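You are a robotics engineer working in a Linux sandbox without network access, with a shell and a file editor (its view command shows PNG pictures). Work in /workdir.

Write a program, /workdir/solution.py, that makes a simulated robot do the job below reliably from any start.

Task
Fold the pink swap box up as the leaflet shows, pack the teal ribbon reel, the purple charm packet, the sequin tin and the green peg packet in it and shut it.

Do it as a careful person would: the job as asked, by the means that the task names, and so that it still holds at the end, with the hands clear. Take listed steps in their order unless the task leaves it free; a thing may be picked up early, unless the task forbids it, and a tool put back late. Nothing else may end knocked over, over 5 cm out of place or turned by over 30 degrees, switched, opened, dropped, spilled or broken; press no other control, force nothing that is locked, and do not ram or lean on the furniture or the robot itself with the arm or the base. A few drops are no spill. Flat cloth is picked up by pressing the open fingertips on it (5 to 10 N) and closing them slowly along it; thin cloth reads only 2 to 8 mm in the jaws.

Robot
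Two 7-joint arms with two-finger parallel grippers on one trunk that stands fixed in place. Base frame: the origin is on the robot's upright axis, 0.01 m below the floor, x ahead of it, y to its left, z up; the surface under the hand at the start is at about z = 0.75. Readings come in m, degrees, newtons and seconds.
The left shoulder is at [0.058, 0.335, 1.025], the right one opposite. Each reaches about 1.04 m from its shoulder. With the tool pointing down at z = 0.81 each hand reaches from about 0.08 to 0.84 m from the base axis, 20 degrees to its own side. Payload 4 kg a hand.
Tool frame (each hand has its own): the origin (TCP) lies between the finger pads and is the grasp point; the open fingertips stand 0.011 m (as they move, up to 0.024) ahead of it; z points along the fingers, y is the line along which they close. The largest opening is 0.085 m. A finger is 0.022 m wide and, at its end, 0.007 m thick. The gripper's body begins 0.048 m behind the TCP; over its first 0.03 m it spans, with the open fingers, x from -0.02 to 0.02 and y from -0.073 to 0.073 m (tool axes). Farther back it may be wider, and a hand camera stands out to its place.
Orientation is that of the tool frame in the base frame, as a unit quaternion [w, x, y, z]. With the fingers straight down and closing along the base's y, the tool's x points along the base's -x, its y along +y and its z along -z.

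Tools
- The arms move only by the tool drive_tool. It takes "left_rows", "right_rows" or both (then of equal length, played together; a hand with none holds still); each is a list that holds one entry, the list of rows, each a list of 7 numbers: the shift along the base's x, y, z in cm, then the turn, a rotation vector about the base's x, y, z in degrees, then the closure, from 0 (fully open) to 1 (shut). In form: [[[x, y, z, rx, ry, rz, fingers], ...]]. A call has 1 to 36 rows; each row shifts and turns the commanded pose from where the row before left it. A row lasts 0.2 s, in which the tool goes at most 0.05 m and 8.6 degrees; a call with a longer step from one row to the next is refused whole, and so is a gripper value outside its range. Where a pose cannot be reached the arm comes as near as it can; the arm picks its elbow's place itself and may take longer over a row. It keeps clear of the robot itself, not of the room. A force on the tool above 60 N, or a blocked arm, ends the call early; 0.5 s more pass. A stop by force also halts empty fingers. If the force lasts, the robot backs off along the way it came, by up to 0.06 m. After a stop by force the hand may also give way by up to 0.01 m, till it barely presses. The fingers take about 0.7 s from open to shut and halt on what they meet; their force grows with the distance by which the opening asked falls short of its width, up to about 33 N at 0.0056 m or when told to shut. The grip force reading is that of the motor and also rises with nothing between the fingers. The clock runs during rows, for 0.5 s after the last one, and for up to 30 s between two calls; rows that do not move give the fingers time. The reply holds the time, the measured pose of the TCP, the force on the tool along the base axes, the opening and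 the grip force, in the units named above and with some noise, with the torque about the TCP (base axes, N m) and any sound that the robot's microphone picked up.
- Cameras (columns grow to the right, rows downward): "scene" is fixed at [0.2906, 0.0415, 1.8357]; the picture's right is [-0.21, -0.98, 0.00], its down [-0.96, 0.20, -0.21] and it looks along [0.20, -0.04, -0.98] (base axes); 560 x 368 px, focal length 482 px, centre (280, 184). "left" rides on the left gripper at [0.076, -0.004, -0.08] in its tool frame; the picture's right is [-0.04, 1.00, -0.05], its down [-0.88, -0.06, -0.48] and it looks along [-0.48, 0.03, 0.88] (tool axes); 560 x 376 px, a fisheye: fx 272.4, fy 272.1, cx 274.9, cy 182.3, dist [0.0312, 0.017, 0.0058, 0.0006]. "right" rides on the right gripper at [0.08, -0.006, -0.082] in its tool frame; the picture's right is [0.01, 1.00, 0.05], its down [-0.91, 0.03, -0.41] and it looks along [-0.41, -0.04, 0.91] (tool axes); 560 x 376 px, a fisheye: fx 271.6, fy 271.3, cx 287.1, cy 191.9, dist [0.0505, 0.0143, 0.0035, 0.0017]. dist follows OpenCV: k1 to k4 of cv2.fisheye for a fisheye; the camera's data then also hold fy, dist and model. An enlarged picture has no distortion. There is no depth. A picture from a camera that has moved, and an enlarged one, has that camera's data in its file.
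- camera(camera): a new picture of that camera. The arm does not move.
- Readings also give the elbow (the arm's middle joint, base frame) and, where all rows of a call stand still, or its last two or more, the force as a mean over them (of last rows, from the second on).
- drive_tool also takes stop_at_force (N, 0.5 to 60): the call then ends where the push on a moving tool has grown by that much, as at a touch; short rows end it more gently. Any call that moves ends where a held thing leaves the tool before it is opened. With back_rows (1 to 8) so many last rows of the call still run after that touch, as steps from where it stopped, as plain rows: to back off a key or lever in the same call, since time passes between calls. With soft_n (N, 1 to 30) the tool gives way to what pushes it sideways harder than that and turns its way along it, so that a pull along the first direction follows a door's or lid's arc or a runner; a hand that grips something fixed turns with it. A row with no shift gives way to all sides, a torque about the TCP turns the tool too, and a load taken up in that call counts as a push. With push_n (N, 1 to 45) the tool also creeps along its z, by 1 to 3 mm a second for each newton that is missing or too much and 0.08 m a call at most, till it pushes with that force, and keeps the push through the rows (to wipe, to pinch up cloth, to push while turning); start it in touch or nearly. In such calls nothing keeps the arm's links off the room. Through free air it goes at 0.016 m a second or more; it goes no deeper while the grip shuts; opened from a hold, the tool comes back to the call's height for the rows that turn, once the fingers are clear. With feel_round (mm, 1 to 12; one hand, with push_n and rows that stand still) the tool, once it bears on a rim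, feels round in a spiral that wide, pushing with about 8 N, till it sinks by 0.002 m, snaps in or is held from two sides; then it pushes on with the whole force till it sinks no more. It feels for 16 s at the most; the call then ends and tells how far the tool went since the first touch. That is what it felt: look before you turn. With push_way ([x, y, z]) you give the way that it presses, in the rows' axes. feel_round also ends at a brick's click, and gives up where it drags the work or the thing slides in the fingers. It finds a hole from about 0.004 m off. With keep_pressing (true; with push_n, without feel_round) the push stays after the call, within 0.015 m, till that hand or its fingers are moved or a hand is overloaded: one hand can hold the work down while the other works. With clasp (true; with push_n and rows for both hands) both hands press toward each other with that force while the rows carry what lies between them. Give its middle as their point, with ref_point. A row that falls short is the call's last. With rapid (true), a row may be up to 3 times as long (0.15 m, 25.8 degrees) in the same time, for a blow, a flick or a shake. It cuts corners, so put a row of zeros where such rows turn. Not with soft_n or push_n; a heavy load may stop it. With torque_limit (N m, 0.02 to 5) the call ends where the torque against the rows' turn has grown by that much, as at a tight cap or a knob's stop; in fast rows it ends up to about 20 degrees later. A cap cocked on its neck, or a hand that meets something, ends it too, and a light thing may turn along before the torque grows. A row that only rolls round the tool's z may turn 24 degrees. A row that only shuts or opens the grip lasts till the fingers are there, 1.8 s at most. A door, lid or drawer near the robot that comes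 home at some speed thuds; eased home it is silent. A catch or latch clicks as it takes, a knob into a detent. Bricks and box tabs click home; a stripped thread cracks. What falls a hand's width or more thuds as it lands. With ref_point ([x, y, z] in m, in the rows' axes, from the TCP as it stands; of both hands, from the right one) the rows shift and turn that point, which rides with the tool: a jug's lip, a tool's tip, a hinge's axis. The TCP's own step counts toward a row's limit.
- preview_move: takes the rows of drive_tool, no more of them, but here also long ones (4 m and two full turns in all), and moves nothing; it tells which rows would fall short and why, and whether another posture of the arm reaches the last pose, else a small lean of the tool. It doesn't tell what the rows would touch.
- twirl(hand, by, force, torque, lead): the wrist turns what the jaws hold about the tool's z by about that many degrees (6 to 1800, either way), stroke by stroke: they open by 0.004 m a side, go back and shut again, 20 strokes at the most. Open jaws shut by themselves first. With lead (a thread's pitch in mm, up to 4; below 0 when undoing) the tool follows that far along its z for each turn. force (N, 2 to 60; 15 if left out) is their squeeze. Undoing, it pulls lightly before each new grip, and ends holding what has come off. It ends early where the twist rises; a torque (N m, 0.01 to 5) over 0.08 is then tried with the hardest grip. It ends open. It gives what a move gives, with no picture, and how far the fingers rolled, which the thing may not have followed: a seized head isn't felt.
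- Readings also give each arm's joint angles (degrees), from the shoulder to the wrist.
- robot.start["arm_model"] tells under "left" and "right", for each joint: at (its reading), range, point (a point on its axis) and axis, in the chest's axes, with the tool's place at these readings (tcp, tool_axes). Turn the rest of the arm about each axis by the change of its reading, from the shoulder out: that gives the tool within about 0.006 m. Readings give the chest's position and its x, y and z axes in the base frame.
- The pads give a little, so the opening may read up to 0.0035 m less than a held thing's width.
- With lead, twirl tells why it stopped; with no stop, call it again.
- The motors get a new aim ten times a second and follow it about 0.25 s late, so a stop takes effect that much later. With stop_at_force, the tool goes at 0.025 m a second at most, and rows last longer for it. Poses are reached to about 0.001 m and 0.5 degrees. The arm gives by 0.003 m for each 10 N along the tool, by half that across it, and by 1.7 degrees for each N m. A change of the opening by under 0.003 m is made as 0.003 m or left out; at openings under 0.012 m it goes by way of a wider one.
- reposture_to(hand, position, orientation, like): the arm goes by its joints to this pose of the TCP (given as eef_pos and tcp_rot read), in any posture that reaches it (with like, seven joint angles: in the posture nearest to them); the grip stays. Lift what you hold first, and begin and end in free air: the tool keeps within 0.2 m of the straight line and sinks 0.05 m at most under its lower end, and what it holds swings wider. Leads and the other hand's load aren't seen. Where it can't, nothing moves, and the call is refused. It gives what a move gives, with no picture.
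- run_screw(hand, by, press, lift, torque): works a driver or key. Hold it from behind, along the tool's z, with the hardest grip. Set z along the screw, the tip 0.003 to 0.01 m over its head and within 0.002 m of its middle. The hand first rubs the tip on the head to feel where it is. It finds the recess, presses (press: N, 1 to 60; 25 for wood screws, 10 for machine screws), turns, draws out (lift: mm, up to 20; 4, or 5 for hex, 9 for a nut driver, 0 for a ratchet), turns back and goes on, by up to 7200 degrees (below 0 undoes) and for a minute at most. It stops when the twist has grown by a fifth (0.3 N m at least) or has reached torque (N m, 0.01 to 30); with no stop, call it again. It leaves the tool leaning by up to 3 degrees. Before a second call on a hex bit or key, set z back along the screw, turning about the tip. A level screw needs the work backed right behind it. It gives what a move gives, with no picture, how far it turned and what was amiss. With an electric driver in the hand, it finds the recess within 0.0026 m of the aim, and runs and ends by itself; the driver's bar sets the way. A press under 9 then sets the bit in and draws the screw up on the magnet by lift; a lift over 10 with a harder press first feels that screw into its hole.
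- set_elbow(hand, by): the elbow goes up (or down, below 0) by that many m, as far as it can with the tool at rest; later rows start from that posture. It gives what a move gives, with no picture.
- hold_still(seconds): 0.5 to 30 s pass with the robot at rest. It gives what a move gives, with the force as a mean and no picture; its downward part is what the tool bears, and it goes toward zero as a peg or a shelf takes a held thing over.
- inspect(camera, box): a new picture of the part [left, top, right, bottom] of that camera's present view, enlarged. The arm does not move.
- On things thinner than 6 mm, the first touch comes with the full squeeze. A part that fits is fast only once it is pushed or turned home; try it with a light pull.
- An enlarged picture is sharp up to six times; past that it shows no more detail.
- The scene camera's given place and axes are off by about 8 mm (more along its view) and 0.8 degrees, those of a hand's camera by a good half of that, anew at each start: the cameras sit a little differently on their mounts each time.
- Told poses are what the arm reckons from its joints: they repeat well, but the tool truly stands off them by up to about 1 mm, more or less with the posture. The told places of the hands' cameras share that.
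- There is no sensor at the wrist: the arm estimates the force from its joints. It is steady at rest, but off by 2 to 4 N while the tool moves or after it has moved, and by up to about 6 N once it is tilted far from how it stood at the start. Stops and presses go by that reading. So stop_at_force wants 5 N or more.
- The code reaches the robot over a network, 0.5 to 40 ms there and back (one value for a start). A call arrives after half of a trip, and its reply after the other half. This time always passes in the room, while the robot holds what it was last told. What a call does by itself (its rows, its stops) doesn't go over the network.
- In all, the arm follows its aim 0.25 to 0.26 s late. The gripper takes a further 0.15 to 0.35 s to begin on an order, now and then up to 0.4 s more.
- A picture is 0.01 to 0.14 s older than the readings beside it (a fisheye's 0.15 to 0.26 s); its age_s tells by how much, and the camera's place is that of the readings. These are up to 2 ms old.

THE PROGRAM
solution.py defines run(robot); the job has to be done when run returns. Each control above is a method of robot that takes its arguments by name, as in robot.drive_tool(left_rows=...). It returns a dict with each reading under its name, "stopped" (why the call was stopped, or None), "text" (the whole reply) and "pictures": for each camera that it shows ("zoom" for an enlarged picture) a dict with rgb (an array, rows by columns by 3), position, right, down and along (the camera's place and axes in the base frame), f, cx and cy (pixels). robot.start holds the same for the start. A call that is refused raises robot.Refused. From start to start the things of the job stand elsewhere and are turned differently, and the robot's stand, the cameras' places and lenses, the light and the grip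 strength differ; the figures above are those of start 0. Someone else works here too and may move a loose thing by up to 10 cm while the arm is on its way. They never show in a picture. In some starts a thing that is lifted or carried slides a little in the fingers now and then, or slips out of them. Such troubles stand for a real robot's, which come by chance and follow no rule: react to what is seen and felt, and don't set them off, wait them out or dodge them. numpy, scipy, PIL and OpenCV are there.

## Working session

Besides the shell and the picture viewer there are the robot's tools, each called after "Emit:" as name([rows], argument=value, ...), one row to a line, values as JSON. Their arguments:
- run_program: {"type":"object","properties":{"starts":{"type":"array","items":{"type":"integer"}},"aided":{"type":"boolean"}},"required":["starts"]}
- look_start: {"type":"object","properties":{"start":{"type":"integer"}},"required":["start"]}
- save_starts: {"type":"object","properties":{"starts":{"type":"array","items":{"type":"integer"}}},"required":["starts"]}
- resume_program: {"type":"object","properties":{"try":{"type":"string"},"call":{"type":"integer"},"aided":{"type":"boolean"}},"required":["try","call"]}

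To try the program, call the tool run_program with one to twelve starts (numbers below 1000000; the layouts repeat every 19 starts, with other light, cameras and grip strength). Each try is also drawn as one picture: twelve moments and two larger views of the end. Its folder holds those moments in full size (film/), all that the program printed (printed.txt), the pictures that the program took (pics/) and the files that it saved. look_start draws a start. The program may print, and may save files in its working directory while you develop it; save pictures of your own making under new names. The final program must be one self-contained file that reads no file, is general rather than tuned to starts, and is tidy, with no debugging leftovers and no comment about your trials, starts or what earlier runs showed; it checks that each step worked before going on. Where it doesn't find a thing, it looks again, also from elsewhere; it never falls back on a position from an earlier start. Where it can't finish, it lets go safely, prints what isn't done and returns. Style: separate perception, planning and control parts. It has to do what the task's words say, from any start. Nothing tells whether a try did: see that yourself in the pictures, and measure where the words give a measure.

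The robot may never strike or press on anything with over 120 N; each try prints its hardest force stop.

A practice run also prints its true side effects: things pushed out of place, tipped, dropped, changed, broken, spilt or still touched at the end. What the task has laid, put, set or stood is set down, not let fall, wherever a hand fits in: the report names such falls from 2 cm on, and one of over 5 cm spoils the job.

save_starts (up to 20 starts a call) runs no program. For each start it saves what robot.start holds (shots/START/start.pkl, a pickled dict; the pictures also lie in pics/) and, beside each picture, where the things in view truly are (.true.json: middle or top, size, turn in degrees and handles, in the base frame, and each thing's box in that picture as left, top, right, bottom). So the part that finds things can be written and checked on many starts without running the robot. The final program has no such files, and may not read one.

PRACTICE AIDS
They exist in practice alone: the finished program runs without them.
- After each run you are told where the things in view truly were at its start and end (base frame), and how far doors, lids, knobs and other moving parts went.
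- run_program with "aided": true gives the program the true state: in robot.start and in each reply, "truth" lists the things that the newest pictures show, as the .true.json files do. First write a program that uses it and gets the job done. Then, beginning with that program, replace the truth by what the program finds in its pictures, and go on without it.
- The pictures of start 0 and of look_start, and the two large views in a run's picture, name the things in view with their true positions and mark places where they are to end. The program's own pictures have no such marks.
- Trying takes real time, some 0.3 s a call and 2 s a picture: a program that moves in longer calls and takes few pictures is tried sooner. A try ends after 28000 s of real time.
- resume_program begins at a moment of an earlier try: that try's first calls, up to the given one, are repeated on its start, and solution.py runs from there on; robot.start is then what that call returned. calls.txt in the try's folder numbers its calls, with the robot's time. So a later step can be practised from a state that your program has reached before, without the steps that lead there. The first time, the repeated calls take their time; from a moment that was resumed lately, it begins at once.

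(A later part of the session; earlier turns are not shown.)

```bash
cd /workdir && cat src/70_job.py
```

```text
# ======================================================================================
# The job
# ======================================================================================

class Job(Worker):
    """The steps, in the leaflet's order."""

    def survey(self):
        for views in self.overviews():
            self.box, self.mounts, fit = calibrate(views, find_blank(views, ROUGH_TABLE_Z), 10)
            if fit < 0.25:
                continue
            middle, close_views = self.frame.point((-70, 0, 0)), []
            for hand, sign in OUTWARD.items():
                for height, camera in ((220, 0), (160, -95 * sign)):
                    place = np.minimum(middle, (520, np.inf, np.inf)) + (-40, 70 * sign, height)
                    self.travel(hand, BASE.pose(place, 10, 180, camera))
                    close_views.append(self.view(hand))
                if hand == HANDS[-1]:
                    error = self.feel_surface(hand, middle) - CARD - middle[2]
                self.rest(hand)
            self.box, self.mounts, fit = calibrate(views + close_views, Box(self.frame.moved(dz=error)), 0.01)
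            if fit > 0.35:
                break
        else:
            raise Failure('the flat box was not found')
        self.standards = {view.camera: card_colour(view, self.box) for view in views}
        self.table = Table(views, self.box)
        self.work = work_frame(self.table, self.frame, 540)
        self.search(list(KINDS), [views])

    def make_room(self):
        zone = work_zone(self.frame, self.work)
        for _ in range(10):
            item = min(self.items.values(), key=lambda item: zone_distance(zone, item.place))
            if zone_distance(zone, item.place) > 45:
                return
            grasp = self.pick(item.name)
            self.put_down(item.name, grasp.hand, self.parking_poses(item.name, grasp))
            self.rest(grasp.hand)
        raise Failure('items stay in the way')

    def raise_side(self, sign, end):
        edge = EDGE_NAME[sign]
        self.pin(-end, -15 * end, aside=15 * (self.frame.origin[0] > 590))
        self.lift_edge(end, side_hinge(sign, 0))
        self.fold_up(end, side_hinge(sign, 25 * end), {NEAR: 159, FAR: 164}[sign], {
            edge + ' side': (10, 100), edge + ' front ear': (-40, 0), edge + ' back ear': (-40, 0)})

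    def raise_near_side(self):
        self.raise_side(NEAR, BACK)
        self.unpin(FRONT)
        self.rest(self.hand_at(FRONT))

    def slide_to_work_place(self):
        """Draws the box into place by its near side."""
        arms, hand = self.arms, self.hand_at(BACK)
        for _ in range(3):
            self.look(BACK, -60)
            if (np.linalg.norm(self.work.origin - self.frame.origin) < 18
                    and abs(wrap(self.work.yaw - self.frame.yaw)) < 5):
                return self.rest(hand)
            place = self.frame.local(self.box.point('near side', (0, 105)))
            frames = slide_frames(self.frame, self.work)
            way = [frame.pose(place, camera=0) for frame in frames]
            self.travel(hand, Pose(way[0].tip + 35 * UP, way[0].attitude, 40))
            if arms.shift(hand, -35 * UP, 5, stop_at_force=12):
                arms.set_gap(hand, 0)
                if arms.measured(hand).gap > 1.5:
                    arms.follow(hand, way, 15, 1)
                    reached = np.argmin([np.linalg.norm(pose.tip - arms.aim[hand].tip) for pose in way])
                    self.box = Box(frames[reached], self.box.angles)
                arms.set_gap(hand, 40)
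        raise Failure('the blank could not be drawn into place')

    def raise_far_side(self):
        self.raise_side(FAR, FRONT)

    def fold_ears(self):
        for end, word, sweep, least in ((FRONT, 'front', 154, 68), (BACK, 'back', 158, 68)):
            if end == BACK:
                self.unpin(BACK)
                self.rest()
                self.pin(FRONT, 20)
            ears = {f'{edge} {word} ear': sign for sign, edge in EDGE_NAME.items()}
            for _ in range(3):
                for name, sign in ears.items():
                    if self.box.angles[name] < least:
                        self.fold_ear(end, sign, sweep)
                angles = self.look(end, 150 * end, {**SIDES_UP, **dict.fromkeys(ears, (-40, 110))})
                if all(angles[name] >= least for name in ears):
                    break
            else:
                raise Failure(f'the {word} ears do not stay in')
        self.unpin(FRONT)
        self.rest()

    def raise_front_wall(self):
        hand = self.hand_at(FRONT)
        self.pin(BACK, -25, 30)
        for sign in EDGE_NAME:       # square the sides, or the ears' corners stand above the wall
            self.travel(hand, self.frame.pose((45, 120 * sign, 36)))
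            self.trace(hand, Frame.pose, [[(45, v * sign, 36)] for v in (89, 105)], 6)
        for _ in range(3):
            self.lift_edge(FRONT, FRONT_END)
            up = [(np.interp(angle, (3, 50), (86, 72)), angle) for angle in range(5, 96, 5)]
            self.travel(hand, scoop_pose(self.frame, 118, 6))
            self.trace(hand, scoop_pose, [(107, 1.8), (86.5, 2.2)], 5)
            self.trace(hand, scoop_pose, up, 8, still=5)
            self.trace(hand, scoop_pose, [(72, 80), (72, 65), (72, 50), (110, 35)], 12)
            if self.look(FRONT, 170, {'front': (0, 90), 'inner': (0, 70)})['front'] > 25:
                return
        raise Failure('the front wall did not come up')

    def fold_wall_top(self):
        """Pushes the front wall upright and presses its top flat on the ears."""
        hand = self.hand_at(FRONT)
        self.travel(hand, tuck_pose(self.frame, 200, 48, 15))
        self.trace(hand, tuck_pose, [(152, 44, 15), (127, 58, 15)], 5)
        for _ in range(7):
            self.trace(hand, tuck_pose, [(107, 63, 15), (93, 62, 10), (90, 57), (87, 53), (92, 55), (92, 35)], 5)
            if self.tip(hand)[2] < WALL + 5.5:
                return
            self.trace(hand, tuck_pose, [(92, 60)], 5)
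        raise Failure('the wall top does not lie flat')

    def lock_inner_wall(self):
        """Swings the inner wall down, then pushes on its foot till both tabs click into the floor."""
        arms, hand, holder = self.arms, self.hand_at(FRONT), self.hand_at(BACK)
        arms.clicks = 0
        arms.shift(holder, np.clip((arms.force(holder)[2] - 34) / 1.6, -7, 0) * UP, 4)
        self.trace(hand, tuck_pose, [(90, 53), (45, 52), (43, 42), (44, 32), (47, 22, -2), (49, 14, -4)], 5)
        for reach in (97, 101, 105, 109):
            self.trace(hand, tuck_pose, [(52, 8, -6), (58, 6, -6), (65, 6, -6), (reach, 10, -6)], 4, still=2)
            for z in (-2, 14, -2):
                if arms.clicks < 2:
                    self.trace(hand, tuck_pose, [(reach, z, -6)], 4, still=1)
            foot = self.tip(hand)[0] + FINGER
            if arms.clicks >= 2:
                break
        self.trace(hand, tuck_pose, [(foot - 12, 7, -6), (foot - 14, 62), (foot + 12, 62)], 8)
        self.trace(hand, tuck_pose, [(foot + 12, 41)], 4, still=2)
        self.trace(hand, tuck_pose, [(foot + 12, 70)], 8)
        self.box = self.box.folded(dict.fromkeys([*branch('front'), 'near front ear', 'far front ear'], 90))
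        if self.look(FRONT, 150, {**SIDES_UP, 'front': (40, 100)})['front'] < 80 or not arms.clicks:
            raise Failure('the inner wall is not locked')
        self.unpin(BACK)
        self.rest()

    def swing_lid(self, bend, depth, seconds, back_to):
        """Pinches the flap, swings back wall and lid upright under a light pull, and lowers them."""
        arms, hand, frame = self.arms, self.hand_at(BACK), self.frame
        arms.set_gap(hand, 0)

        def taut(swing, bend):
            stretch = arms.measured(hand).tip - flap_pose(frame, swing, bend, depth).tip
            return 4 + (stretch @ frame.axes)[::2] @ cos_sin(180 - swing)

        arms.follow(hand, [flap_pose(frame, 0, bend, depth, 7)], 4, 2)
        pull = taut(0, bend)
        way = [(swing, np.interp(swing, (30, 90), (bend, 20))) for swing in range(0, 94, 3)]
        arms.follow(hand, [flap_pose(frame, *angles, depth, pull) for angles in way], 12)
        arms.wait(seconds)
        held = arms.measured(hand).gap > 1.5
        arms.follow(hand, [flap_pose(frame, *angles, depth, pull - 2)
                           for angles in way[::-1] if angles[0] >= back_to], 12)
        return held

    def raise_back_wall(self):
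        arms, hand = self.arms, self.hand_at(BACK)
        self.pin(FRONT, -30, 30)
        self.lift_edge(BACK, BACK_END)
        frame = self.frame
        self.travel(hand, jaw_pose(frame, -352, 14, -42, 36, BACK))
        arms.follow(hand, [jaw_pose(frame, u, 5, -42, 36, BACK) for u in (-344, -324)], 5)
        self.swing_lid(48, 20, 1, 0)

    def fold_flap_and_wings(self):
        arms, hand, frame = self.arms, self.hand_at(BACK), self.frame
        self.unpin(FRONT)
        self.pin(FRONT, -190, 33, check=False)
        arms.set_gap(hand, 30)
        arms.follow(hand, [flap_pose(frame, 0, 48, 60, gap=30)], 12)
        self.look(BACK, -350, {'flap': (10, 100)})
        frame = self.frame
        self.travel(hand, BACK_END.pose(frame, 8, 20))
        arms.follow(hand, [BACK_END.pose(frame, -10, a) for a in np.linspace(25, 115, 10)], 8, 5)
        self.trace(hand, BACK_END.pose, [(-10, 95), (-10, 75), (-5, 50), (8, 30)], 12)
        self.look(BACK, -350, {'flap': (10, 100)})
        for sign, edge in EDGE_NAME.items():
            self.lift_edge(BACK, wing_hinge(sign, -212))
            self.fold_up(BACK, wing_hinge(sign, -235), 163, {edge + ' wing': (10, 100)})
        self.unpin(FRONT)
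        self.rest()

    def is_inside(self, name):
        return np.all(abs(self.frame.local(self.items[name].place)[:2]) < 62)

    def packing_poses(self, name, grasp):
        """The item's place in the box; should that be blocked, the same after a new look."""
        if grasp.lean == GRIP_LEAN and (KINDS[name].round or grasp.width == self.items[name].width):
            idle = FRONT if grasp.hand == self.hand_at(BACK) else BACK
            for _ in range(2):
                yield self.frame.pose((*SLOTS[name], CARD + GRIP_HEIGHT), GRIP_LEAN, 90)
                self.arms.shift(grasp.hand, 30 * UP, 12)
                self.look(idle, 220 * idle)
                self.rest(self.hand_at(idle))
        yield from self.parking_poses(name, grasp)

    def pack(self):
        self.work = work_frame(self.table, self.frame, 600)
        self.slide_to_work_place()
        for name in SLOTS:
            for _ in range(5):
                self.look(FRONT, 60)
                self.rest(self.hand_at(FRONT))
                grasp = self.pick(name)
                placed = self.put_down(name, grasp.hand, self.packing_poses(name, grasp))
                self.sight(grasp._replace(bearing=0), self.items[name])
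                self.rest(grasp.hand)
                if placed and self.is_inside(name):
                    break
            else:
                raise Failure(f'the {name} is not in the box')

    def stand_lid_up(self):
        arms, hand = self.arms, self.hand_at(BACK)
        self.pin(FRONT, -30, 30)
        bend = self.look(BACK, -300, {'back': (0, 20), 'lid': (-10, 20), 'flap': (30, 110)})['flap']
        frame = self.frame
        self.travel(hand, flap_pose(frame, 0, bend, 70, gap=40), 90)
        arms.follow(hand, [flap_pose(frame, 0, bend, 14, gap=40)], 10)
        self.swing_lid(bend, 14, 10, 48)
        arms.set_gap(hand, 30)
        arms.shift(hand, -45 * arms.aim[hand].attitude[:, 2], 15)
        self.travel(hand, frame.pose((-340, 0, 100), -52), 240)
        self.unpin(FRONT)
        self.box = self.box.folded({'back': 35, 'lid': 5})
        angles = self.look(FRONT, 60, {'back': (0, 70), 'lid': (-5, 50)})
        if angles['back'] + angles['lid'] < 25:
            raise Failure('the lid does not stand')

    def roll_lid_over(self):
        """One hand pushes the back wall upright and rolls the lid over; the other backs the box."""
        front, back = self.hand_at(FRONT), self.hand_at(BACK)
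        self.travel(back, self.frame.pose((-340, 0, 100), -52))
        self.travel(front, self.frame.pose((104, 0, 36), 45))
        self.stroke(front, [(92, 34)], 45, 5)
        self.stroke(back, [(-330, 20), (-145, 12)], -52, 15)
        self.stroke(back, [(-128, 15), (-118, 24), (-106, 31), (-95, 33), (-87, 33)], -52, 6)
        self.trace(back, palm_pose, [[-30], [-15], [0], [10], [20]], 6)
        self.stroke(front, [(135, 36)], 45, 15)
        self.trace(back, palm_pose, [[30], [38]], 6)
        self.box = self.box.folded({'back': 90, 'lid': 74, 'flap': 42, 'near back ear': 90, 'far back ear': 90})

    def tuck_flap(self):
        """Pushes the flap's end in behind the front wall while the lid comes down."""
        arms, front, back = self.arms, self.hand_at(FRONT), self.hand_at(BACK)
        self.stroke(front, [(170, 80)], 60, 15, still=2)
        seen, _ = track_box([self.view(front)], self.box, {'lid': (70, 78), 'flap': (10, 70)})
        z = np.clip(seen.frame.local(seen.point('flap', (FLAP_U - FLAP, 0)))[2] - 3, 70, 90)
        self.stroke(front, [(135, z), (115, z)], 70, 15)
        self.stroke(front, [(100, z), (88, z - 4), (76, 63)], 70, 5)
        arms.move([{back: palm_pose(self.frame, lean), front: self.frame.pose((u, 0, 61), 70)}
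                   for lean, u in ((42, 77), (45, 82))], 6)
        self.stroke(front, [(110, 64), (140, 64)], 70, 10)

    def shut_lid(self):
        front, back = self.hand_at(FRONT), self.hand_at(BACK)
        for _ in range(3):
            self.roll_lid_over()
            self.tuck_flap()
            self.stroke(front, [(120, 105), (66, 105)], 60, 15)
            self.stroke(front, [(66, 50)], 60, 5, still=3)
            self.arms.shift(back, self.frame.axes @ (-30, 0, 30))
            self.stroke(back, [(-260, 110)], 0, 35)
            self.stroke(front, [(66, 75), (160, 110)], 60, 10)
            self.rest()
            self.box = self.box.folded({'lid': 90, 'flap': 90})
            angles = self.look(FRONT, 170, {'lid': (0, 94), 'flap': (0, 100)})
            if angles['lid'] > 85 and angles['flap'] > 40:
                return self.rest(front)
        raise Failure('the lid does not stay shut')


STEPS = (
    ('find the things', Job.survey),
    ('make room', Job.make_room),
    ('fold the near side up', Job.raise_near_side),
    ('draw the blank into reach', Job.slide_to_work_place),
    ('fold the far side up', Job.raise_far_side),
    ('fold the ears in', Job.fold_ears),
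    ('fold the front wall up', Job.raise_front_wall),
    ('fold the wall top over', Job.fold_wall_top),
    ('lock the inner wall', Job.lock_inner_wall),
    ('fold the back wall up', Job.raise_back_wall),
    ('fold the flap and the wings in', Job.fold_flap_and_wings),
    ('pack the box', Job.pack),
    ('stand the lid up', Job.stand_lid_up),
    ('shut the lid', Job.shut_lid),
)


def run(robot):
    job = Job(robot)
    for index, (_, step) in enumerate(STEPS):
        try:
            step(job)
        except (Failure, robot.Refused) as reason:
            print(f'Stopped: {reason}. Not done: ' + '; '.join(name for name, _ in STEPS[index:]))
            job.let_go()
            return
```

```bash
cd /workdir && cat src/10_model.py src/40_plan.py src/50_control.py
```

```text
"""Fold a flat mailer box, pack four small things in it and shut it.

Lengths are in mm and angles in degrees.  The box's frame has its origin under the middle of
the floor, u towards the front wall, v towards the robot and z up.  A hand's position is that
of its shut fingertips.
"""
import itertools
from collections import namedtuple

import cv2
import numpy as np
from scipy import ndimage
from scipy.spatial.transform import Rotation

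# ======================================================================================
# Geometry and the model of the box
# ======================================================================================

HANDS = ('left', 'right')
UP = np.array([0.0, 0.0, 1.0])
FRONT, BACK = 1, -1                  # sign of u
NEAR, FAR = 1, -1                    # sign of v
EDGE_NAME = {NEAR: 'near', FAR: 'far'}
SIDES_UP = {'near side': (60, 98), 'far side': (60, 98)}
ROUGH_TABLE_Z = 745.0

CARD, MID = 3.1, 1.6                 # heights of the flat card's upper face and of its creases
HALF_LENGTH, HALF_WIDTH = 86.7, 81.5  # of the floor, between its creases
WALL, LID, FLAP, WING = 48.0, 163.0, 39.5, 39.5
EAR_U, WING_V = 83.2, 76.9           # creases of the ears and of the wings
INNER_END = 187.0                    # the flat blank's end on the side of the front wall
FLAP_U = -297.5                      # the flap's crease on the flat blank


def cos_sin(angle):
    return np.cos(np.radians(angle)), np.sin(np.radians(angle))


def turn(vector):
    """The matrix of a rotation vector."""
    return cv2.Rodrigues(np.radians(np.asarray(vector, float)))[0]


def wrap(angle):
    return (angle + 180.0) % 360.0 - 180.0


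class Pose(namedtuple('Pose', 'tip attitude gap')):
    """A hand's fingertips, its axes and its opening."""

    def at_level(self, z):
        return self._replace(tip=np.array([*self.tip[:2], z]))


class Frame:
    """The box's frame.  It is mirrored where the lid lies to the robot's left."""

    def __init__(self, origin, yaw):
        self.origin, self.yaw = np.array(origin, float), wrap(yaw)
        c, s = cos_sin(yaw)
        self.side = 1 if s >= 0 else -1
        self.axes = np.array([[c, s, 0], [-s * self.side, c * self.side, 0], [0, 0, 1]]).T

    def point(self, local):
        return self.origin + np.asarray(local, float) @ self.axes.T

    def local(self, point):
        return (np.asarray(point, float) - self.origin) @ self.axes

    def moved(self, dx=0.0, dy=0.0, dyaw=0.0, dz=0.0):
        return Frame(self.origin + [dx, dy, dz], self.yaw + dyaw)

    def attitude(self, lean=0.0, towards=0.0, camera=270.0):
        """A hand that points down with its camera at one bearing, then leans to another.

        Bearings are counted from u to v.
        """
        c, s = cos_sin(towards)
        tilt = self.axes @ turn(lean * np.array([-s, c, 0]))
        x, z = tilt @ [*cos_sin(camera), 0], -tilt @ UP
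        return np.column_stack([x, np.cross(z, x), z])

    def pose(self, place, lean=0.0, towards=0.0, camera=270.0, gap=0.0):
        return Pose(self.point(place), self.attitude(lean, towards, camera), gap)


Panel = namedtuple('Panel', 'parent crease outward outline')


def make_panels():
    """The flat blank: each panel's parent, a point of its crease, its direction and outline."""
    def both_halves(*half):
        return [*half, *[(u, -v) for u, v in half[::-1]]]

    def strip(parent, u0, u1, v0, v1):
        return parent, (u0, 0), (np.sign(u1 - u0), 0), both_halves((u0, v0), (u1, v1))

    panels = {
        'floor': strip(None, -HALF_LENGTH, HALF_LENGTH, HALF_WIDTH, HALF_WIDTH),
        'front': strip('floor', HALF_LENGTH, 134.6, HALF_WIDTH, HALF_WIDTH),
        'top': strip('front', 134.6, 141.3, 78.5, 78.5),
        'inner': ('top', (141.3, 0), (1, 0), both_halves(
            (141.3, 78.5), (INNER_END, 75.5), (INNER_END, 63), (190.2, 58), (190.2, 30),
            (INNER_END, 25))),
        'back': strip('floor', -HALF_LENGTH, -134.5, HALF_WIDTH, HALF_WIDTH),
        'lid': strip('back', -134.5, FLAP_U, WING_V, WING_V),
        'flap': strip('lid', FLAP_U, FLAP_U - FLAP, 71, 60),
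    }
    for sign, edge in EDGE_NAME.items():
        side = edge + ' side'
        for name, (parent, crease, outward, outline) in {
            side: ('floor', (0, HALF_WIDTH), (0, 1), [
                (-EAR_U, HALF_WIDTH), (EAR_U, HALF_WIDTH), (EAR_U, 130), (-EAR_U, 130)]),
            edge + ' front ear': (side, (EAR_U, 0), (1, 0), [
                (EAR_U, 84), (142.6, 84), (142.6, 118), (124, 128), (EAR_U, 128)]),
            edge + ' back ear': (side, (-EAR_U, 0), (-1, 0), [
                (-EAR_U, 84), (-138.4, 84), (-138.4, 118), (-119, 128), (-EAR_U, 128)]),
            edge + ' wing': ('lid', (0, WING_V), (0, 1), [
                (-141, WING_V), (-144, 88), (-154, 99), (-169, 109), (-184, 116.4), (-275, 116.4),
                (-291.5, WING_V)]),
        }.items():
            panels[name] = (parent, *[np.multiply(x, (1, sign)) for x in (crease, outward, outline)])
    return {name: Panel(parent, *[np.array(x, float) for x in rest])
            for name, (parent, *rest) in panels.items()}


PANELS = make_panels()
NAMES = list(PANELS)


def branch(name):
    """A panel and all that hangs on it."""
    return [name] + [n for child in NAMES if PANELS[child].parent == name for n in branch(child)]


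def sample_borders(spacing=5.0):
    """Points on all panels' borders: panel, place, outward normal and the panel beyond, or -1."""
    outlines = [panel.outline.astype(np.float32) for panel in PANELS.values()]
    rows = []
    for index, outline in enumerate(outlines):
        winding = np.sign(cv2.contourArea(outline, oriented=True))
        for a, b in zip(outline, np.roll(outline, -1, 0)):
            length = np.linalg.norm(b - a)
            normal = winding * np.array([b[1] - a[1], a[0] - b[0]]) / length
            count = int(length / spacing)
            for k in range(count):
                place = a + (b - a) * (k + 0.5) / count
                probe = tuple(map(float, place + 0.5 * normal))
                beyond = [i for i, other in enumerate(outlines)
                          if cv2.pointPolygonTest(other, probe, False) > 0]
                rows.append((index, (*place, MID), (*normal, 0), beyond[0] if beyond else -1))
    return [np.array(column) for column in zip(*rows)]


BORDER_PANEL, BORDER_PLACE, BORDER_NORMAL, BORDER_BEYOND = sample_borders()
HULLS = [cv2.convexHull(panel.outline.astype(np.float32))[:, 0] for panel in PANELS.values()]


class Box:
    """A state of the box: its frame and the angle by which each panel is folded."""

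    def __init__(self, frame, angles=None):
        self.frame, self.angles = frame, {**dict.fromkeys(NAMES, 0.0), **(angles or {})}
        poses = {None: (frame.axes, frame.origin)}
        for name, panel in PANELS.items():
            axes, origin = poses[panel.parent]
            fold = turn(self.angles[name] * np.array([panel.outward[1], -panel.outward[0], 0]))
            pivot = np.array([*panel.crease, MID])
            poses[name] = axes @ fold, origin + axes @ (pivot - fold @ pivot)
        self.axes, self.origins = (np.array([poses[name][k] for name in NAMES]) for k in (0, 1))

    def folded(self, angles):
        return Box(self.frame, {**self.angles, **angles})

    def point(self, name, flat):
        """Where points of the flat blank that belong to that panel are now."""
        index, flat = NAMES.index(name), np.asarray(flat, float)
        return self.origins[index] + flat @ self.axes[index, :, :2].T + MID * self.axes[index, :, 2]

    def outlines(self):
        return [self.point(name, panel.outline) for name, panel in PANELS.items()]

    def border(self):
        return self.origins[BORDER_PANEL] + np.einsum('nij,nj->ni', self.axes[BORDER_PANEL], BORDER_PLACE)

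    def standing_points(self):
        """The points of the panels' borders that are off the table."""
        points = self.border()
        return points[points[:, 2] > self.frame.origin[2] + 10]

    def hides(self, points, eye, owners):
        """Which points are hidden from the eye by a panel other than their own."""
        hidden = np.zeros(len(points), bool)
        for index, hull in enumerate(HULLS):
            start = (points - self.origins[index]) @ self.axes[index] - MID * UP
            end = (eye - self.origins[index]) @ self.axes[index] - MID * UP
            crossing = (start[:, 2] * np.sign(end[2]) < -0.5) & (owners != index)
            start = start[crossing]
            hit = (start + (end - start) * (start[:, 2:] / (start[:, 2:] - end[2])))[:, None, :2]
            sides, offsets = np.roll(hull, -1, 0) - hull, hit - hull
            hidden[crossing] |= np.all(
                sides[:, 0] * offsets[..., 1] > sides[:, 1] * offsets[..., 0], axis=1)
        return hidden


# ======================================================================================
# Planning
# ======================================================================================

BASE = Frame((0, 0, 0), 0)           # the robot's own frame, for bearings counted from x to y
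SHOULDER = {'left': np.array([58, 335, 1025]), 'right': np.array([58, -335, 1025])}
OUTWARD = {'left': 1, 'right': -1}
WRIST, WRIST_REACH = 334.0, 670.0    # behind the fingertips; from the shoulder, with a margin
FINGER = 11.0                        # half the fingers' width
GRIP_HEIGHT, GRIP_LEAN = 8.0, 10.0
SLOTS = {'teal ribbon reel': (-34, -41), 'sequin tin': (-34, 41),
         'purple charm packet': (32, -35), 'green peg packet': (32, 34)}
Grasp = namedtuple('Grasp', 'hand bearing lean width')


def rectangle(frame, u0, u1, v0, v1):
    return frame.point([(u0, v0, 0), (u1, v0, 0), (u1, v1, 0), (u0, v1, 0)])


def work_frame(table, frame, farthest):
    """A place square to the robot, with the box's floor on the table as far as reach allows."""
    for x in range(430, 700, 5):
        work = Frame((x, 40 * frame.side, frame.origin[2]), 90 * frame.side)
        borne = np.all(table.depth(work.point([(-235, 0, 0), (0, 0, 0), (190, 0, 0)])) > (50, 70, 40))
        if borne and (x >= farthest or np.all(table.depth(rectangle(work, -90, 90, -85, 85)) > 25)):
            break
    return work


def slide_frames(start, end):
    shift, angle = end.origin - start.origin, wrap(end.yaw - start.yaw)
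    return [start.moved(*(t * shift[:2]), t * angle) for t in np.linspace(0, 1, 13)]


def work_zone(frame, work):
    """Polygons that the blank and the low hands sweep over."""
    return [rectangle(work, -400, 255, -170, 170), rectangle(frame, -70, 20, 0, 175),
            *[rectangle(f, -340, 190, -130, 130) for f in slide_frames(frame, work)]]


def zone_distance(zone, place):
    point = (float(place[0]), float(place[1]))
    return min(-cv2.pointPolygonTest(np.float32(polygon[:, :2]), point, True) for polygon in zone)


def parking_spot(table, zone, hand, taken):
    """A bare spot near that hand, clear of the work, of the table's edges and of taken places."""
    grid, points = table.grid, table.grid.points
    room = np.min([
        grid.step * ndimage.distance_transform_edt(np.pad(table.bare, 1))[1:-1, 1:-1] - 60,
        grid.step * ndimage.distance_transform_edt(1 - grid.fill(zone)) - 80,
        table.depth(points) - 80,
        *[np.linalg.norm(points - place, axis=-1) - 120 for place in taken]], axis=0)
    way = np.linalg.norm(points[..., :2] - (460, 450 * OUTWARD[hand]), axis=-1)
    return points[np.unravel_index(np.argmin(way - 10 * np.minimum(room, 0)), grid.shape)]


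def grasp_pose(grasp, place, height, gap):
    return BASE.pose(place + height * UP, grasp.lean, grasp.bearing + 180, grasp.bearing, gap)


def plan_grasp(item, others, box):
    """A grasp in reach and clear of other things: upright and across the width, if it can be."""
    walls = box.standing_points()
    hand = 'left' if item.place[1] > 0 else 'right'
    ahead = np.degrees(np.arctan2(*(item.place - SHOULDER[hand])[1::-1]))
    if KINDS[item.name].round:
        ways = [(roll, ROUND_WIDTH) for roll in range(-90, 91, 15)]
    else:
        ways = [(wrap(item.yaw - ahead + 90 * k), (item.width, item.length)[k % 2]) for k in range(4)]

    def cost(grasp):
        tip, attitude, _ = grasp_pose(grasp, item.place, 80, 0)
        stretch = np.linalg.norm(tip - WRIST * attitude[:, 2] - SHOULDER[hand]) - WRIST_REACH
        fingers = [item.place + sign * (grasp.width / 2 + 20) * attitude[:, 1] for sign in (1, -1)]
        room = min([np.linalg.norm(f - o.place) - 32 for f in fingers for o in others]
                   + [np.linalg.norm((walls - f)[:, :2], axis=1).min(initial=99) for f in fingers])
        return (20 * max(stretch, 0) + 20 * max(20 - room, 0) + 10 * grasp.lean
                + 6 * grasp.width + abs(grasp.bearing - ahead))
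    return min((Grasp(hand, ahead + roll, lean, width)
                for roll, width in ways for lean in (GRIP_LEAN, 20, 30)), key=cost)


class Hinge(namedtuple('Hinge', 'name u v bearing width')):
    """A point on a crease that lies on the table, as the centre of a shut hand's strokes."""

    @property
    def outward(self):
        return np.array([*cos_sin(self.bearing), 0])

    def pose(self, frame, beyond, angle, rise=0.0):
        """The fingers' flat side `beyond` the edge of the panel when that stands at this angle."""
        out, up = (self.width + beyond) * np.array(cos_sin(angle))
        return frame.pose((self.u, self.v, MID + up + rise) + (FINGER + out) * self.outward,
                          -2, self.bearing, 270 if self.bearing % 180 else self.bearing)

    def edge_height(self, box):
        edge = (self.u, self.v) + self.width * self.outward[:2]
        return box.frame.local(box.point(self.name, edge))[2]


def side_hinge(sign, u):
    return Hinge(EDGE_NAME[sign] + ' side', u, sign * HALF_WIDTH, 90 * sign, WALL)


def wing_hinge(sign, u):
    return Hinge(EDGE_NAME[sign] + ' wing', u, sign * WING_V, 90 * sign, WING - 1)


FRONT_END = Hinge('inner', 137, 0, 0, INNER_END - 137)
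BACK_END = Hinge('flap', FLAP_U, 0, 180, FLAP)


def ear_pose(frame, end, sign, angle, stand_off=14.5):
    """The finger against the outer face of an ear; `end` is the sign of its u."""
    c, s = cos_sin(angle)
    return frame.pose((end * (EAR_U + 36 * c + stand_off * s), sign * (85 - 36 * s + stand_off * c), 15))


def jaw_pose(frame, u, z, lean, gap, finger):
    """Open jaws, leaning to u, with the tip of one finger (the sign of its side) at (u, z)."""
    c, s = cos_sin(lean)
    out, back = -finger * gap / 2, np.interp(gap, [0, 25, 51, 70, 85], [0, 1, 3.5, 8, 13])
    return frame.pose((u + out * c - back * s, 0, z - out * s - back * c), lean, gap=gap)


def scoop_pose(frame, radius, angle):
    """The lower jaw under the inner wall, placed about the front wall's crease."""
    c, s = cos_sin(angle)
    return jaw_pose(frame, 85.5 + radius * c, MID + radius * s, 42, 36, 1)


def tuck_pose(frame, u, z, lean=0.0):
    """A shut hand with its flat side to the front wall, and that side's lower edge at (u, z)."""
    c, s = cos_sin(lean)
    return frame.pose((u - FINGER * c, 0, z + FINGER * s), lean, camera=0)


def flap_pose(frame, swing, bend, depth, pull=0.0, gap=0.0):
    """Jaws on the flap, `depth` from its crease, with back wall and lid swung up in one line."""
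    place = np.array([-HALF_LENGTH, 0, MID])
    for length, angle in ((WALL + LID + pull, swing), (depth, swing + bend)):
        c, s = cos_sin(angle)
        place += (-length * c, 0, length * s)
    return frame.pose(place, swing + bend - 90, gap=gap)


def palm_pose(frame, lean):
    """The fingers' backs on the lid's crease, so that they roll the lid over as they lean."""
    c, s = cos_sin(lean)
    return frame.pose((-88.2 - 10 * c - 18 * s, 0, 50 + 10 * s - 18 * c), lean)


# ======================================================================================
# Control
# ======================================================================================

class Failure(Exception):
    """A step could not be done."""


class Arms:
    """Moves the hands by poses of their fingertips and keeps track of what was commanded."""

    TIP = 24.0                       # of the shut fingers, ahead of the TCP
    OPEN = 85.0

    def __init__(self, robot):
        self.robot, self.reading, self.clicks = robot, robot.start, 0
        self.aim = {hand: self.measured(hand) for hand in HANDS}

    def measured(self, hand):
        attitude = Rotation.from_quat(np.roll(self.reading[hand + '_tcp_rot'], -1)).as_matrix()
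        tip = 1000 * np.array(self.reading[hand + '_eef_pos']) + self.TIP * attitude[:, 2]
        return Pose(tip, attitude, 1000 * self.reading[hand + '_finger_gap'])

    def force(self, hand):
        return np.array(self.reading.get(hand + '_mean force', self.reading[hand + '_contact_force']))

    def grip_force(self, hand):
        return self.reading[hand + '_grasp_force']

    def adopt(self, hand):
        """Takes the measured pose as the commanded one."""
        self.aim[hand] = self.measured(hand)._replace(gap=self.aim[hand].gap)

    def rows(self, hands, goals, step):
        """Rows that take these hands to their goals together."""
        changes = {}
        for hand in hands:
            start, goal = self.aim[hand], goals.get(hand, self.aim[hand])
            angles = np.degrees(Rotation.from_matrix(goal.attitude @ start.attitude.T).as_rotvec())
            changes[hand], self.aim[hand] = (start, goal.tip - start.tip, angles), goal
        count = int(np.ceil(max(max(np.linalg.norm(shift) / step, np.linalg.norm(angles) / 8, 1)
                                for _, shift, angles in changes.values())))
        rows = {}
        for hand, (start, shift, angles) in changes.items():
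            track = [t * shift - self.TIP * turn(t * angles) @ start.attitude[:, 2]
                     for t in np.linspace(0, 1, count + 1)]
            closure = float(np.clip(1 - self.aim[hand].gap / self.OPEN, 0, 1))
            rows[hand] = [[*map(float, move / 10), *map(float, angles / count), closure]
                          for move in np.diff(track, axis=0)]
        return rows

    def move(self, way, step=35, still=0, **options):
        """Goes through a list of {hand: pose}, by `step` mm a row.  False if it fell short."""
        hands = [hand for hand in HANDS if any(hand in goals for goals in way)]
        legs = [self.rows(hands, goals, step) for goals in [*way, *[{}] * still]]
        rows = {hand: [row for leg in legs for row in leg[hand]] for hand in hands}
        for first in range(0, len(rows[hands[0]]), 36):
            self.reading = self.robot.drive_tool(
                **{hand + '_rows': [rows[hand][first:first + 36]] for hand in hands}, **options)
            self.clicks += sum(line.count('click') for line in self.reading['text'].splitlines()
                               if 'heard' in line)
            if self.reading['stopped'] or 'out of reach' in self.reading['text']:
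                for hand in HANDS if self.reading['stopped'] else hands:
                    self.adopt(hand)
                return False
        return True

    def follow(self, hand, poses, step=35, still=0, **options):
        return self.move([{hand: pose} for pose in poses], step, still, **options)

    def shift(self, hand, offset, step=35, still=0, **options):
        aim = self.aim[hand]
        return self.follow(hand, [aim._replace(tip=aim.tip + offset)], step, still, **options)

    def set_gap(self, hand, gap):
        self.follow(hand, [self.aim[hand]._replace(gap=gap)], still=3)

    def settle(self, hand, pose):
        """In free air: makes up for whatever the hand is short of this pose."""
        for _ in range(3):
            tip, attitude, _ = self.measured(hand)
            if np.linalg.norm(tip - pose.tip) < 2.0 and np.linalg.norm(attitude - pose.attitude) < 0.04:
                return True
            if np.linalg.norm(self.force(hand)) < 12:
                self.adopt(hand)
                self.follow(hand, [pose], 15, still=1)
        return False

    def travel(self, hand, pose, level):
        """Up to that level, across, and down to a pose in free air."""
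        start, over = (p.at_level(max(level, p.tip[2])) for p in (self.aim[hand], pose))
        self.follow(hand, [start, over], still=1)
        return self.settle(hand, over) and (level <= pose.tip[2] or self.follow(hand, [pose], 12))

    def reposture(self, hand, pose, joints):
        """Goes to the pose, if it can with the elbow back in its best place."""
        try:
            self.reading = self.robot.reposture_to(
                hand=hand, position=((pose.tip - self.TIP * pose.attitude[:, 2]) / 1000).tolist(),
                orientation=np.roll(Rotation.from_matrix(pose.attitude).as_quat(), 1).tolist(),
                like=joints)
            self.adopt(hand)
        except self.robot.Refused:
            self.follow(hand, [pose])

    def wait(self, seconds):
        self.reading = self.robot.hold_still(seconds=seconds)
```

```bash
cd /workdir && cat src/60_skills.py dev/debug.py dev/sum.sh dev/log.sh
```

```text
class Worker:
    """What the robot knows of the scene, and the skills that the steps are made of."""

    def __init__(self, robot):
        self.arms = Arms(robot)
        self.box = self.table = self.work = None
        self.mounts, self.standards, self.items = {}, {}, {}

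    @property
    def frame(self):
        return self.box.frame

    def hand_at(self, end):
        """The hand on the side of the box's FRONT or BACK."""
        return HANDS[end * self.frame.side < 0]

    def others(self, name):
        return [item for item in self.items.values() if item.name != name]

    def travel(self, hand, pose, height=70):
        return self.arms.travel(hand, pose, self.frame.origin[2] + height)

    def tip(self, hand):
        return self.frame.local(self.arms.measured(hand).tip)

    def trace(self, hand, make_pose, rows, step, **options):
        """Moves the hand through the poses that `make_pose` gives for the box's frame and each row."""
        return self.arms.follow(hand, [make_pose(self.frame, *row) for row in rows], step, **options)

    def stroke(self, hand, points, lean, step, **options):
        """Moves the shut hand through (u, z) points in the box's middle plane."""
        poses = [self.frame.pose((u, 0, z), lean) for u, z in points]
        return self.arms.follow(hand, poses, step, **options)

    def rest(self, *hands):
        for hand in hands or HANDS:
            home = BASE.pose((440, 370 * OUTWARD[hand], self.frame.origin[2] + 230), camera=0)
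            self.travel(hand, home, 230)
            self.arms.reposture(hand, home, [0, 15, 0, 95, 0, 70, 0])

    # ---- looking

    def view(self, hand):
        picture = self.arms.robot.camera(camera=hand)['pictures'][hand]
        return View(hand, picture, self.mounts.get(hand))

    def overviews(self):
        """Pairs of pictures of the whole table, each pair from other places."""
        arms = self.arms
        for x, y in ((420, 300), (500, 200), (360, 420)):
            goals = {hand: BASE.pose((x, y * OUTWARD[hand], 1150), 30, 180, 0) for hand in HANDS}
            arms.move([{hand: aim.at_level(1150) for hand, aim in arms.aim.items()},
                       {hand: Pose(goals[hand].tip, aim.attitude, 0) for hand, aim in arms.aim.items()}])
            for hand in HANDS:
                arms.reposture(hand, goals[hand], [0, 0, 0, 80, 0, 70, 0])
            yield [self.view(hand) for hand in HANDS]

    def look(self, end, u, ranges=None):
        """The hand at that end looks from above `u` and measures the box's place and angles."""
        hand = self.hand_at(end)
        for further, height in ((0, 150), (40, 220), (90, 180)):
            vantage = self.frame.pose((u + end * further, 15, height), 25, 90 - 45 * end)
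            self.travel(hand, vantage, 115)
            box, fit = track_box([self.view(hand)], self.box, ranges or {})
            if fit > 0.3:
                self.box = box
                return box.angles
        raise Failure('the box cannot be made out')

    def note_items(self, views, names, grid):
        """Looks for these items on the grid and returns the names of those not found."""
        found = {name: find_item(views, self.standards, name, grid) for name in names}
        self.items.update({name: item for name, item in found.items() if item})
        return [name for name in names if not found[name]]

    def search(self, names, first_views=()):
        """Looks for these items all over the table."""
        grid = Grid((580, 0, self.frame.origin[2]), 350, 720, 2.5)
        for views in itertools.chain(first_views, self.overviews()):
            names = self.note_items(views, names, grid)
            if not names:
                return
        raise Failure('not found: ' + ', '.join(names))

    # ---- working the card

    def feel_surface(self, hand, place):
        """The height of what lies under that place."""
        arms = self.arms
        self.travel(hand, BASE.pose(place + 25 * UP, camera=0))
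        for _ in range(4):
            arms.shift(hand, -35 * UP, 4, stop_at_force=7)
            arms.shift(hand, -4 * UP, still=2)
            if arms.measured(hand).tip[2] - arms.aim[hand].tip[2] > 2:
                return arms.measured(hand).tip[2]
        raise Failure('the table was not felt')

    def pin(self, end, u, lean=38, aside=0, check=True):
        """The hand at that end holds the card down at `u`, leaning out of the other's way."""
        arms, hand = self.arms, self.hand_at(end)
        towards = 90 - end * (90 - aside)
        for _ in range(3):
            high, low, pressed = (self.frame.pose((u, 0, z), lean, towards) for z in (60, 14, -12))
            self.travel(hand, high)
            landed = arms.follow(hand, [low], 5, stop_at_force=12) and arms.follow(hand, [pressed], 4, 2)
            if landed:               # give way sideways, so that the card does not creep
                arms.shift(hand, arms.force(hand) * (0.55, 0.55, 0), still=2)
                if not check:
                    return
            self.look(-end, u - 165 * end)
            if landed and np.linalg.norm(self.tip(hand) - (u, 0, 7)) < 15:
                return
            self.unpin(end)
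        raise Failure('the card could not be held down')

    def unpin(self, end):
        hand = self.hand_at(end)
        self.arms.shift(hand, 28 * UP, 7)
        self.arms.shift(hand, 55 * UP, 20)

    def lift_edge(self, end, hinge):
        """Presses on the edge of a flat panel and lifts it by friction, till a finger fits under."""
        arms, hand = self.arms, self.hand_at(end)
        for press in (19, 22, 25, 25):
            self.travel(hand, hinge.pose(self.frame, 8, 0, 8))
            self.trace(hand, hinge.pose, [(8, 0, -3.5), (0, 0, -3.5), (-press, 0, -5.5)], 3, still=1)
            self.trace(hand, hinge.pose, [(-press, angle) for angle in range(0, 63, 4)], 4)
            lifted = np.linalg.norm(arms.measured(hand).tip - arms.aim[hand].tip) > 7
            self.trace(hand, hinge.pose, [(0, 56), (9, 46), (15, 28)], 6)
            self.box = self.box.folded({hinge.name: 26 * lifted})
            self.look(end, hinge.u + end * (140 if hinge.bearing % 180 else 60),
                      {hinge.name: (20 * lifted, 60)})
            if lifted or hinge.edge_height(self.box) > 18:
                return
        raise Failure(f'the {hinge.name} did not come up')

    def fold_up(self, end, hinge, sweep, ranges):
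        """Sweeps a lifted panel far over and holds it there, so that it springs back to upright."""
        hand = self.hand_at(end)
        for _ in range(3):
            self.travel(hand, hinge.pose(self.frame, 5, 0, 1))
            self.trace(hand, hinge.pose, [(-8, 0), *[(-11, a) for a in np.linspace(10, sweep, 17)]], 7)
            self.arms.wait(10)
            self.trace(hand, hinge.pose, [(-11, a) for a in np.linspace(sweep, 50, 7)], 12)
            angle = self.look(end, hinge.u + end * 120, ranges)[hinge.name]
            if angle > 83:
                return
            sweep = min(sweep + 92 - angle, 174)
        if angle < 76:
            raise Failure(f'the {hinge.name} does not stay up')

    def fold_ear(self, end, sign, sweep):
        arms, hand = self.arms, self.hand_at(end)
        self.travel(hand, ear_pose(self.frame, end, sign, -35, 30))
        arms.follow(hand, [ear_pose(self.frame, end, sign, a) for a in np.linspace(-35, sweep, 19)], 8, 5)
        arms.follow(hand, [ear_pose(self.frame, end, sign, a) for a in np.linspace(sweep, 55, 8)], 12)

    # ---- handling the items

    def holds(self, hand):
        return self.arms.measured(hand).gap > max(self.arms.aim[hand].gap + 0.5, 15)

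    def squeeze(self, hand, width):
        """Shuts the jaws little by little, no further than it takes to hold the item."""
        for gap in np.arange(width - 3, width - 16, -3.5):
            self.arms.set_gap(hand, gap)
            if self.holds(hand) and self.arms.grip_force(hand) > 12:
                return True
        return False

    def sight(self, grasp, item):
        """Finds the item anew: from just above it, from further off, or anywhere on the table."""
        grid = Grid(item.place, 160, 160, 1.5)
        for back, height in ((0, 60), (90, 150)):
            place = item.place - back * np.array([*cos_sin(grasp.bearing), 0])
            self.travel(grasp.hand, grasp_pose(grasp, place, height, Arms.OPEN))
            if not self.note_items([self.view(grasp.hand)], [item.name], grid):
                return
        self.search([item.name])
        self.rest()

    def pick(self, name):
        """Takes hold of the item and returns the grasp."""
        arms = self.arms
        for _ in range(6):
            expected = self.items[name]
            approach = plan_grasp(expected, self.others(name), self.box)
            self.sight(approach, expected)
            item = self.items[name]
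            grasp = plan_grasp(item, self.others(name), self.box)
            if grasp.hand != approach.hand:
                self.rest(approach.hand)
            if np.linalg.norm(item.place - expected.place) > 15:
                continue
            above, around = (grasp_pose(grasp, item.place, z, min(grasp.width + 22, Arms.OPEN))
                             for z in (28, GRIP_HEIGHT))
            self.travel(grasp.hand, above, 60)
            if arms.follow(grasp.hand, [around], 5, stop_at_force=10) and self.squeeze(grasp.hand, grasp.width):
                return grasp
            arms.set_gap(grasp.hand, above.gap)
            arms.follow(grasp.hand, [above], 10)
        raise Failure(f'the {name} could not be picked up')

    def carry(self, name, hand, pose):
        """Takes the held item to that pose, gently.  False if it slipped out or met something."""
        arms = self.arms
        pose = pose._replace(gap=arms.aim[hand].gap)
        level = self.frame.origin[2] + (66 if len(self.box.standing_points()) else 40)
        arrived = False
        if (arms.follow(hand, [arms.aim[hand].at_level(level)], 12) and self.holds(hand)
                and arms.follow(hand, [pose.at_level(level)], 30, 1) and self.holds(hand)):
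            arms.follow(hand, [pose.at_level(pose.tip[2] - 1.5)], 5, stop_at_force=8)
            arrived = self.holds(hand) and arms.measured(hand).tip[2] < pose.tip[2] + 10
        self.items[name] = self.items[name]._replace(
            place=arms.measured(hand).at_level(self.frame.origin[2]).tip,
            yaw=np.degrees(np.arctan2(*arms.aim[hand].attitude[1::-1, 0])))
        return arrived

    def release(self, hand):
        arms = self.arms
        arms.set_gap(hand, arms.measured(hand).gap + 8)
        arms.shift(hand, 55 * UP, 12)

    def put_down(self, name, hand, poses):
        """Sets the held item down at the first of these poses that is free.  False if it slipped."""
        for pose in poses:
            arrived = self.carry(name, hand, pose)
            if arrived or not self.holds(hand):
                self.release(hand)
                return arrived
        raise Failure(f'there is no room for the {name}')

    def parking_poses(self, name, grasp):
        """Poses that leave the item out of the way, turned so that it is easy to take again."""
        zone, taken = work_zone(self.frame, self.work), [item.place for item in self.others(name)]
        lengthwise = not KINDS[name].round and grasp.width == self.items[name].length
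        turned = grasp._replace(bearing=45 * OUTWARD[grasp.hand] * lengthwise)
        for _ in range(3):
            taken.append(parking_spot(self.table, zone, grasp.hand, taken))
            yield grasp_pose(turned, taken[-1], GRIP_HEIGHT, 0)

    def let_go(self):
        """Sets down what is held and takes both hands away."""
        arms = self.arms
        for hand in HANDS:
            if self.holds(hand):
                arms.follow(hand, [arms.aim[hand].at_level(self.frame.origin[2])], 5, stop_at_force=8)
            arms.set_gap(hand, arms.measured(hand).gap + 10)
            arms.shift(hand, -40 * arms.aim[hand].attitude[:, 2], 10)
        if self.box:
            self.rest()

# ---------------- dev only ----------------
import pickle,base64,json,sys,traceback
TN={'front wall':'front','wall top':'top','inner wall':'inner','back wall':'back','lid':'lid','lid flap':'flap'}
def short(n): return n if ' ' not in n else ''.join(w[0] for w in n.split()).upper()
class Proxy:
    def __init__(s,r): s.r=r; s.start=r.start; s.Refused=r.Refused; s.n=N0; s.T={}; s.job=None; s.old={}; s.take(r.start); s.looks=[]; s.pics=0
    def take(s,r):
        s.T.update({t['name'].replace('pink swap box ',''):t for t in r.get('truth') or []})
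    def angles(s):
        b=s.T.get('pink swap box')
        if not b: return {}
        side=Frame((0,0,0),b['yaw']-90).side; o={}
        for n,t in s.T.items():
            if 'now' in t: o[TN.get(n) or n.replace('lid ','').replace('right','near' if side>0 else 'far').replace('left','far' if side>0 else 'near')]=t['now']
        return o
    def err(s,F):
        b=s.T.get('pink swap box')
        if not b: return ''
        d=F.local(np.array(b['centre'])*1000-[0,0,1.5]); return '[%d %d %d y%d%s]'%(*d.round(),round(wrap(b['yaw']-90-F.yaw)),' t%s'%b['tilt'] if b.get('tilt') else '')
    def __getattr__(s,name):
        def f(**k):
            s.n+=1; r=getattr(s.r,name)(**k); s.take(r)
            if name=='camera': s.pics+=1; return r
            for l in r['text'].split('\n'):
                if not l.startswith(('left_','right_','time_s','chest','left joints','right joints','stops so far','head pan')) and 'as was asked' not in l and 'cx and cy' not in l and l and l!='taken': print('   >',l[:170])
            J=s.job; A=J.arms; A.reading=r
            fr=[f for f in traceback.extract_stack()[:-1] if hasattr(Job,f.name) and f.name not in('travel','stroke')]
            a={n:round(v) for n,v in s.angles().items()}; ch=' '.join(f'{short(n)}={v}' for n,v in a.items() if abs(v-s.old.get(n,0))>1)
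            s.old.update({n:v for n,v in a.items() if abs(v-s.old.get(n,0))>1})
            F=J.frame if J.box else BASE; g=lambda v:','.join('%d'%round(x) for x in v)
            hs=[h for h in HANDS if h+'_rows' in k or k.get('hand')==h]
            print(s.n,fr[-1].name[:9] if fr else '',' '.join(f"{h[0]} {g(F.local(A.measured(h).tip))} e {g((A.measured(h).tip-A.aim[h].tip)@F.axes)} F {g(A.force(h)@F.axes)}"+(' g%.1f/%.0f'%(A.measured(h).gap,A.grip_force(h)) if A.measured(h).gap>1 else '') for h in hs),'STOP' if r.get('stopped') else '',s.err(F),ch)
            return r
        return f
_track=track_box
def track_box(views,box,ranges):
    b,fit=_track(views,box,ranges); a=PX.angles()
    print(PX.n,'LOOK fit %.2f'%fit,PX.err(b.frame),'moved %.0f'%np.linalg.norm(b.frame.origin-box.frame.origin),' '.join('%s %.0f/%s'%(short(n),b.angles[n],'%.0f'%a[n] if n in a else '') for n in ranges))
    PX.looks.append(dict(n=PX.n,pic=PX.pics,cams=[v.camera for v in views],mounts=PX.job.mounts,prior=(box.frame.origin,box.frame.yaw,box.angles),ranges=ranges,truth=a,tb=PX.T.get('pink swap box'),res=(b.frame.origin,b.frame.yaw,b.angles),fit=fit))
    pickle.dump(PX.looks,open('looks.pkl','wb'))
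    return b,fit
_fi=find_item
def find_item(views,standards,name,grid):
    it=_fi(views,standards,name,grid); t=PX.T.get(name)
    print(PX.n,'ITEM',name,None if it is None else '%s q%.2f %.0fx%.0f yaw %.0f'%(it.place[:2].round(),it.quality,it.length,it.width,it.yaw%180),t and (t['centre'],t['size'],t['yaw']%180,t['tilt']))
    return it
_cal=calibrate
def calibrate(*a):
    r=_cal(*a); print(PX.n,'CAL %.2f'%r[2],PX.err(r[0].frame),r[0].frame.origin.round(1)); return r
def freeze(x):
    if isinstance(x,tuple) and hasattr(x,'_fields'): return ('@nt',type(x).__name__,[freeze(v) for v in x])
    if isinstance(x,dict): return {k:freeze(v) for k,v in x.items()}
    if isinstance(x,Grid): return ('@grid',(x.points[0,0]+x.points[-1,-1])/2,*(x.points[-1,-1]-x.points[0,0])[:2]/2+.01,x.step)
    if isinstance(x,(Frame,Box,Table)): return ('@ob',type(x).__name__,freeze(x.__dict__))
    return x
def thaw(x):
    if isinstance(x,dict): return {k:thaw(v) for k,v in x.items()}
    if isinstance(x,tuple) and x and isinstance(x[0],str):
        if x[0]=='@nt': return globals()[x[1]](*map(thaw,x[2]))
        if x[0]=='@grid': return Grid(*x[1:])
        if x[0]=='@ob': o=object.__new__(globals()[x[1]]); o.__dict__.update(thaw(x[2])); return o
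    return x
def run(robot):
    global PX
    PX=Proxy(robot); job=PX.job=Job(PX); saved={}; on=not RESUME
    if RESUME:
        PX.n,d=min(((n,thaw(pickle.loads(zlib.decompress(base64.b64decode(b))))) for n,b in RESUME),key=lambda x:sum(np.linalg.norm(x[1]['aim'][h].tip-job.arms.aim[h].tip) for h in HANDS)+abs(x[1].get('t_',robot.start['time_s'])-robot.start['time_s']))
        job.arms.aim=d.pop('aim'); job.__dict__.update(d)
    for name,step in STEPS:
        on=on or step.__name__==FIRST
        if not on: continue
        if step.__name__==UNTIL: break
        saved[step.__name__]=(PX.n,base64.b64encode(zlib.compress(pickle.dumps(freeze({**{k:v for k,v in job.__dict__.items() if k!='arms'},'aim':job.arms.aim,'t_':job.arms.reading['time_s']})))).decode())
        json.dump(saved,open('states.json','w'))
        print('==',step.__name__,PX.n,'t',job.arms.reading['time_s'])
        try: step(job)
        except (Failure,robot.Refused) as e: print('FAIL',step.__name__,e); job.let_go(); break
    print('END',' '.join('%s=%.0f'%(short(n),v) for n,v in PX.angles().items()))
    print('\n'*2500)
#!/bin/bash
for d in /workdir/runs/$1_*; do echo "$(basename $d): $(grep -c LOOK $d/printed.txt) looks; $(grep -E '^(FAIL|END|Stopped)' $d/printed.txt | tr '\n' ' ')"; grep -E '^   >' $d/printed.txt | grep -v click | cut -c6-110 | sort | uniq -c | head -${2:-3}; done
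#!/bin/bash
# log.sh run_start from_step [to_step]: compact log
f=$(ls -d /workdir/runs/$1)/printed.txt
sed -n "/^== $2/,/^== ${3:-zzz}/p" $f | grep -v '^$' | grep -v -E '^[0-9]+ (rest|look|overviews|survey|sight|unpin) ' | grep -E -v '^[0-9]+ [a-z_]+ . -?[0-9]+,-?[0-9]+,-?[0-9]+ e -?[012],-?[012],-?[012] F -?[0-4],-?[0-4],-?[0-4]( g[0-9.]+/0)?  \[[^]]*\] $'
```

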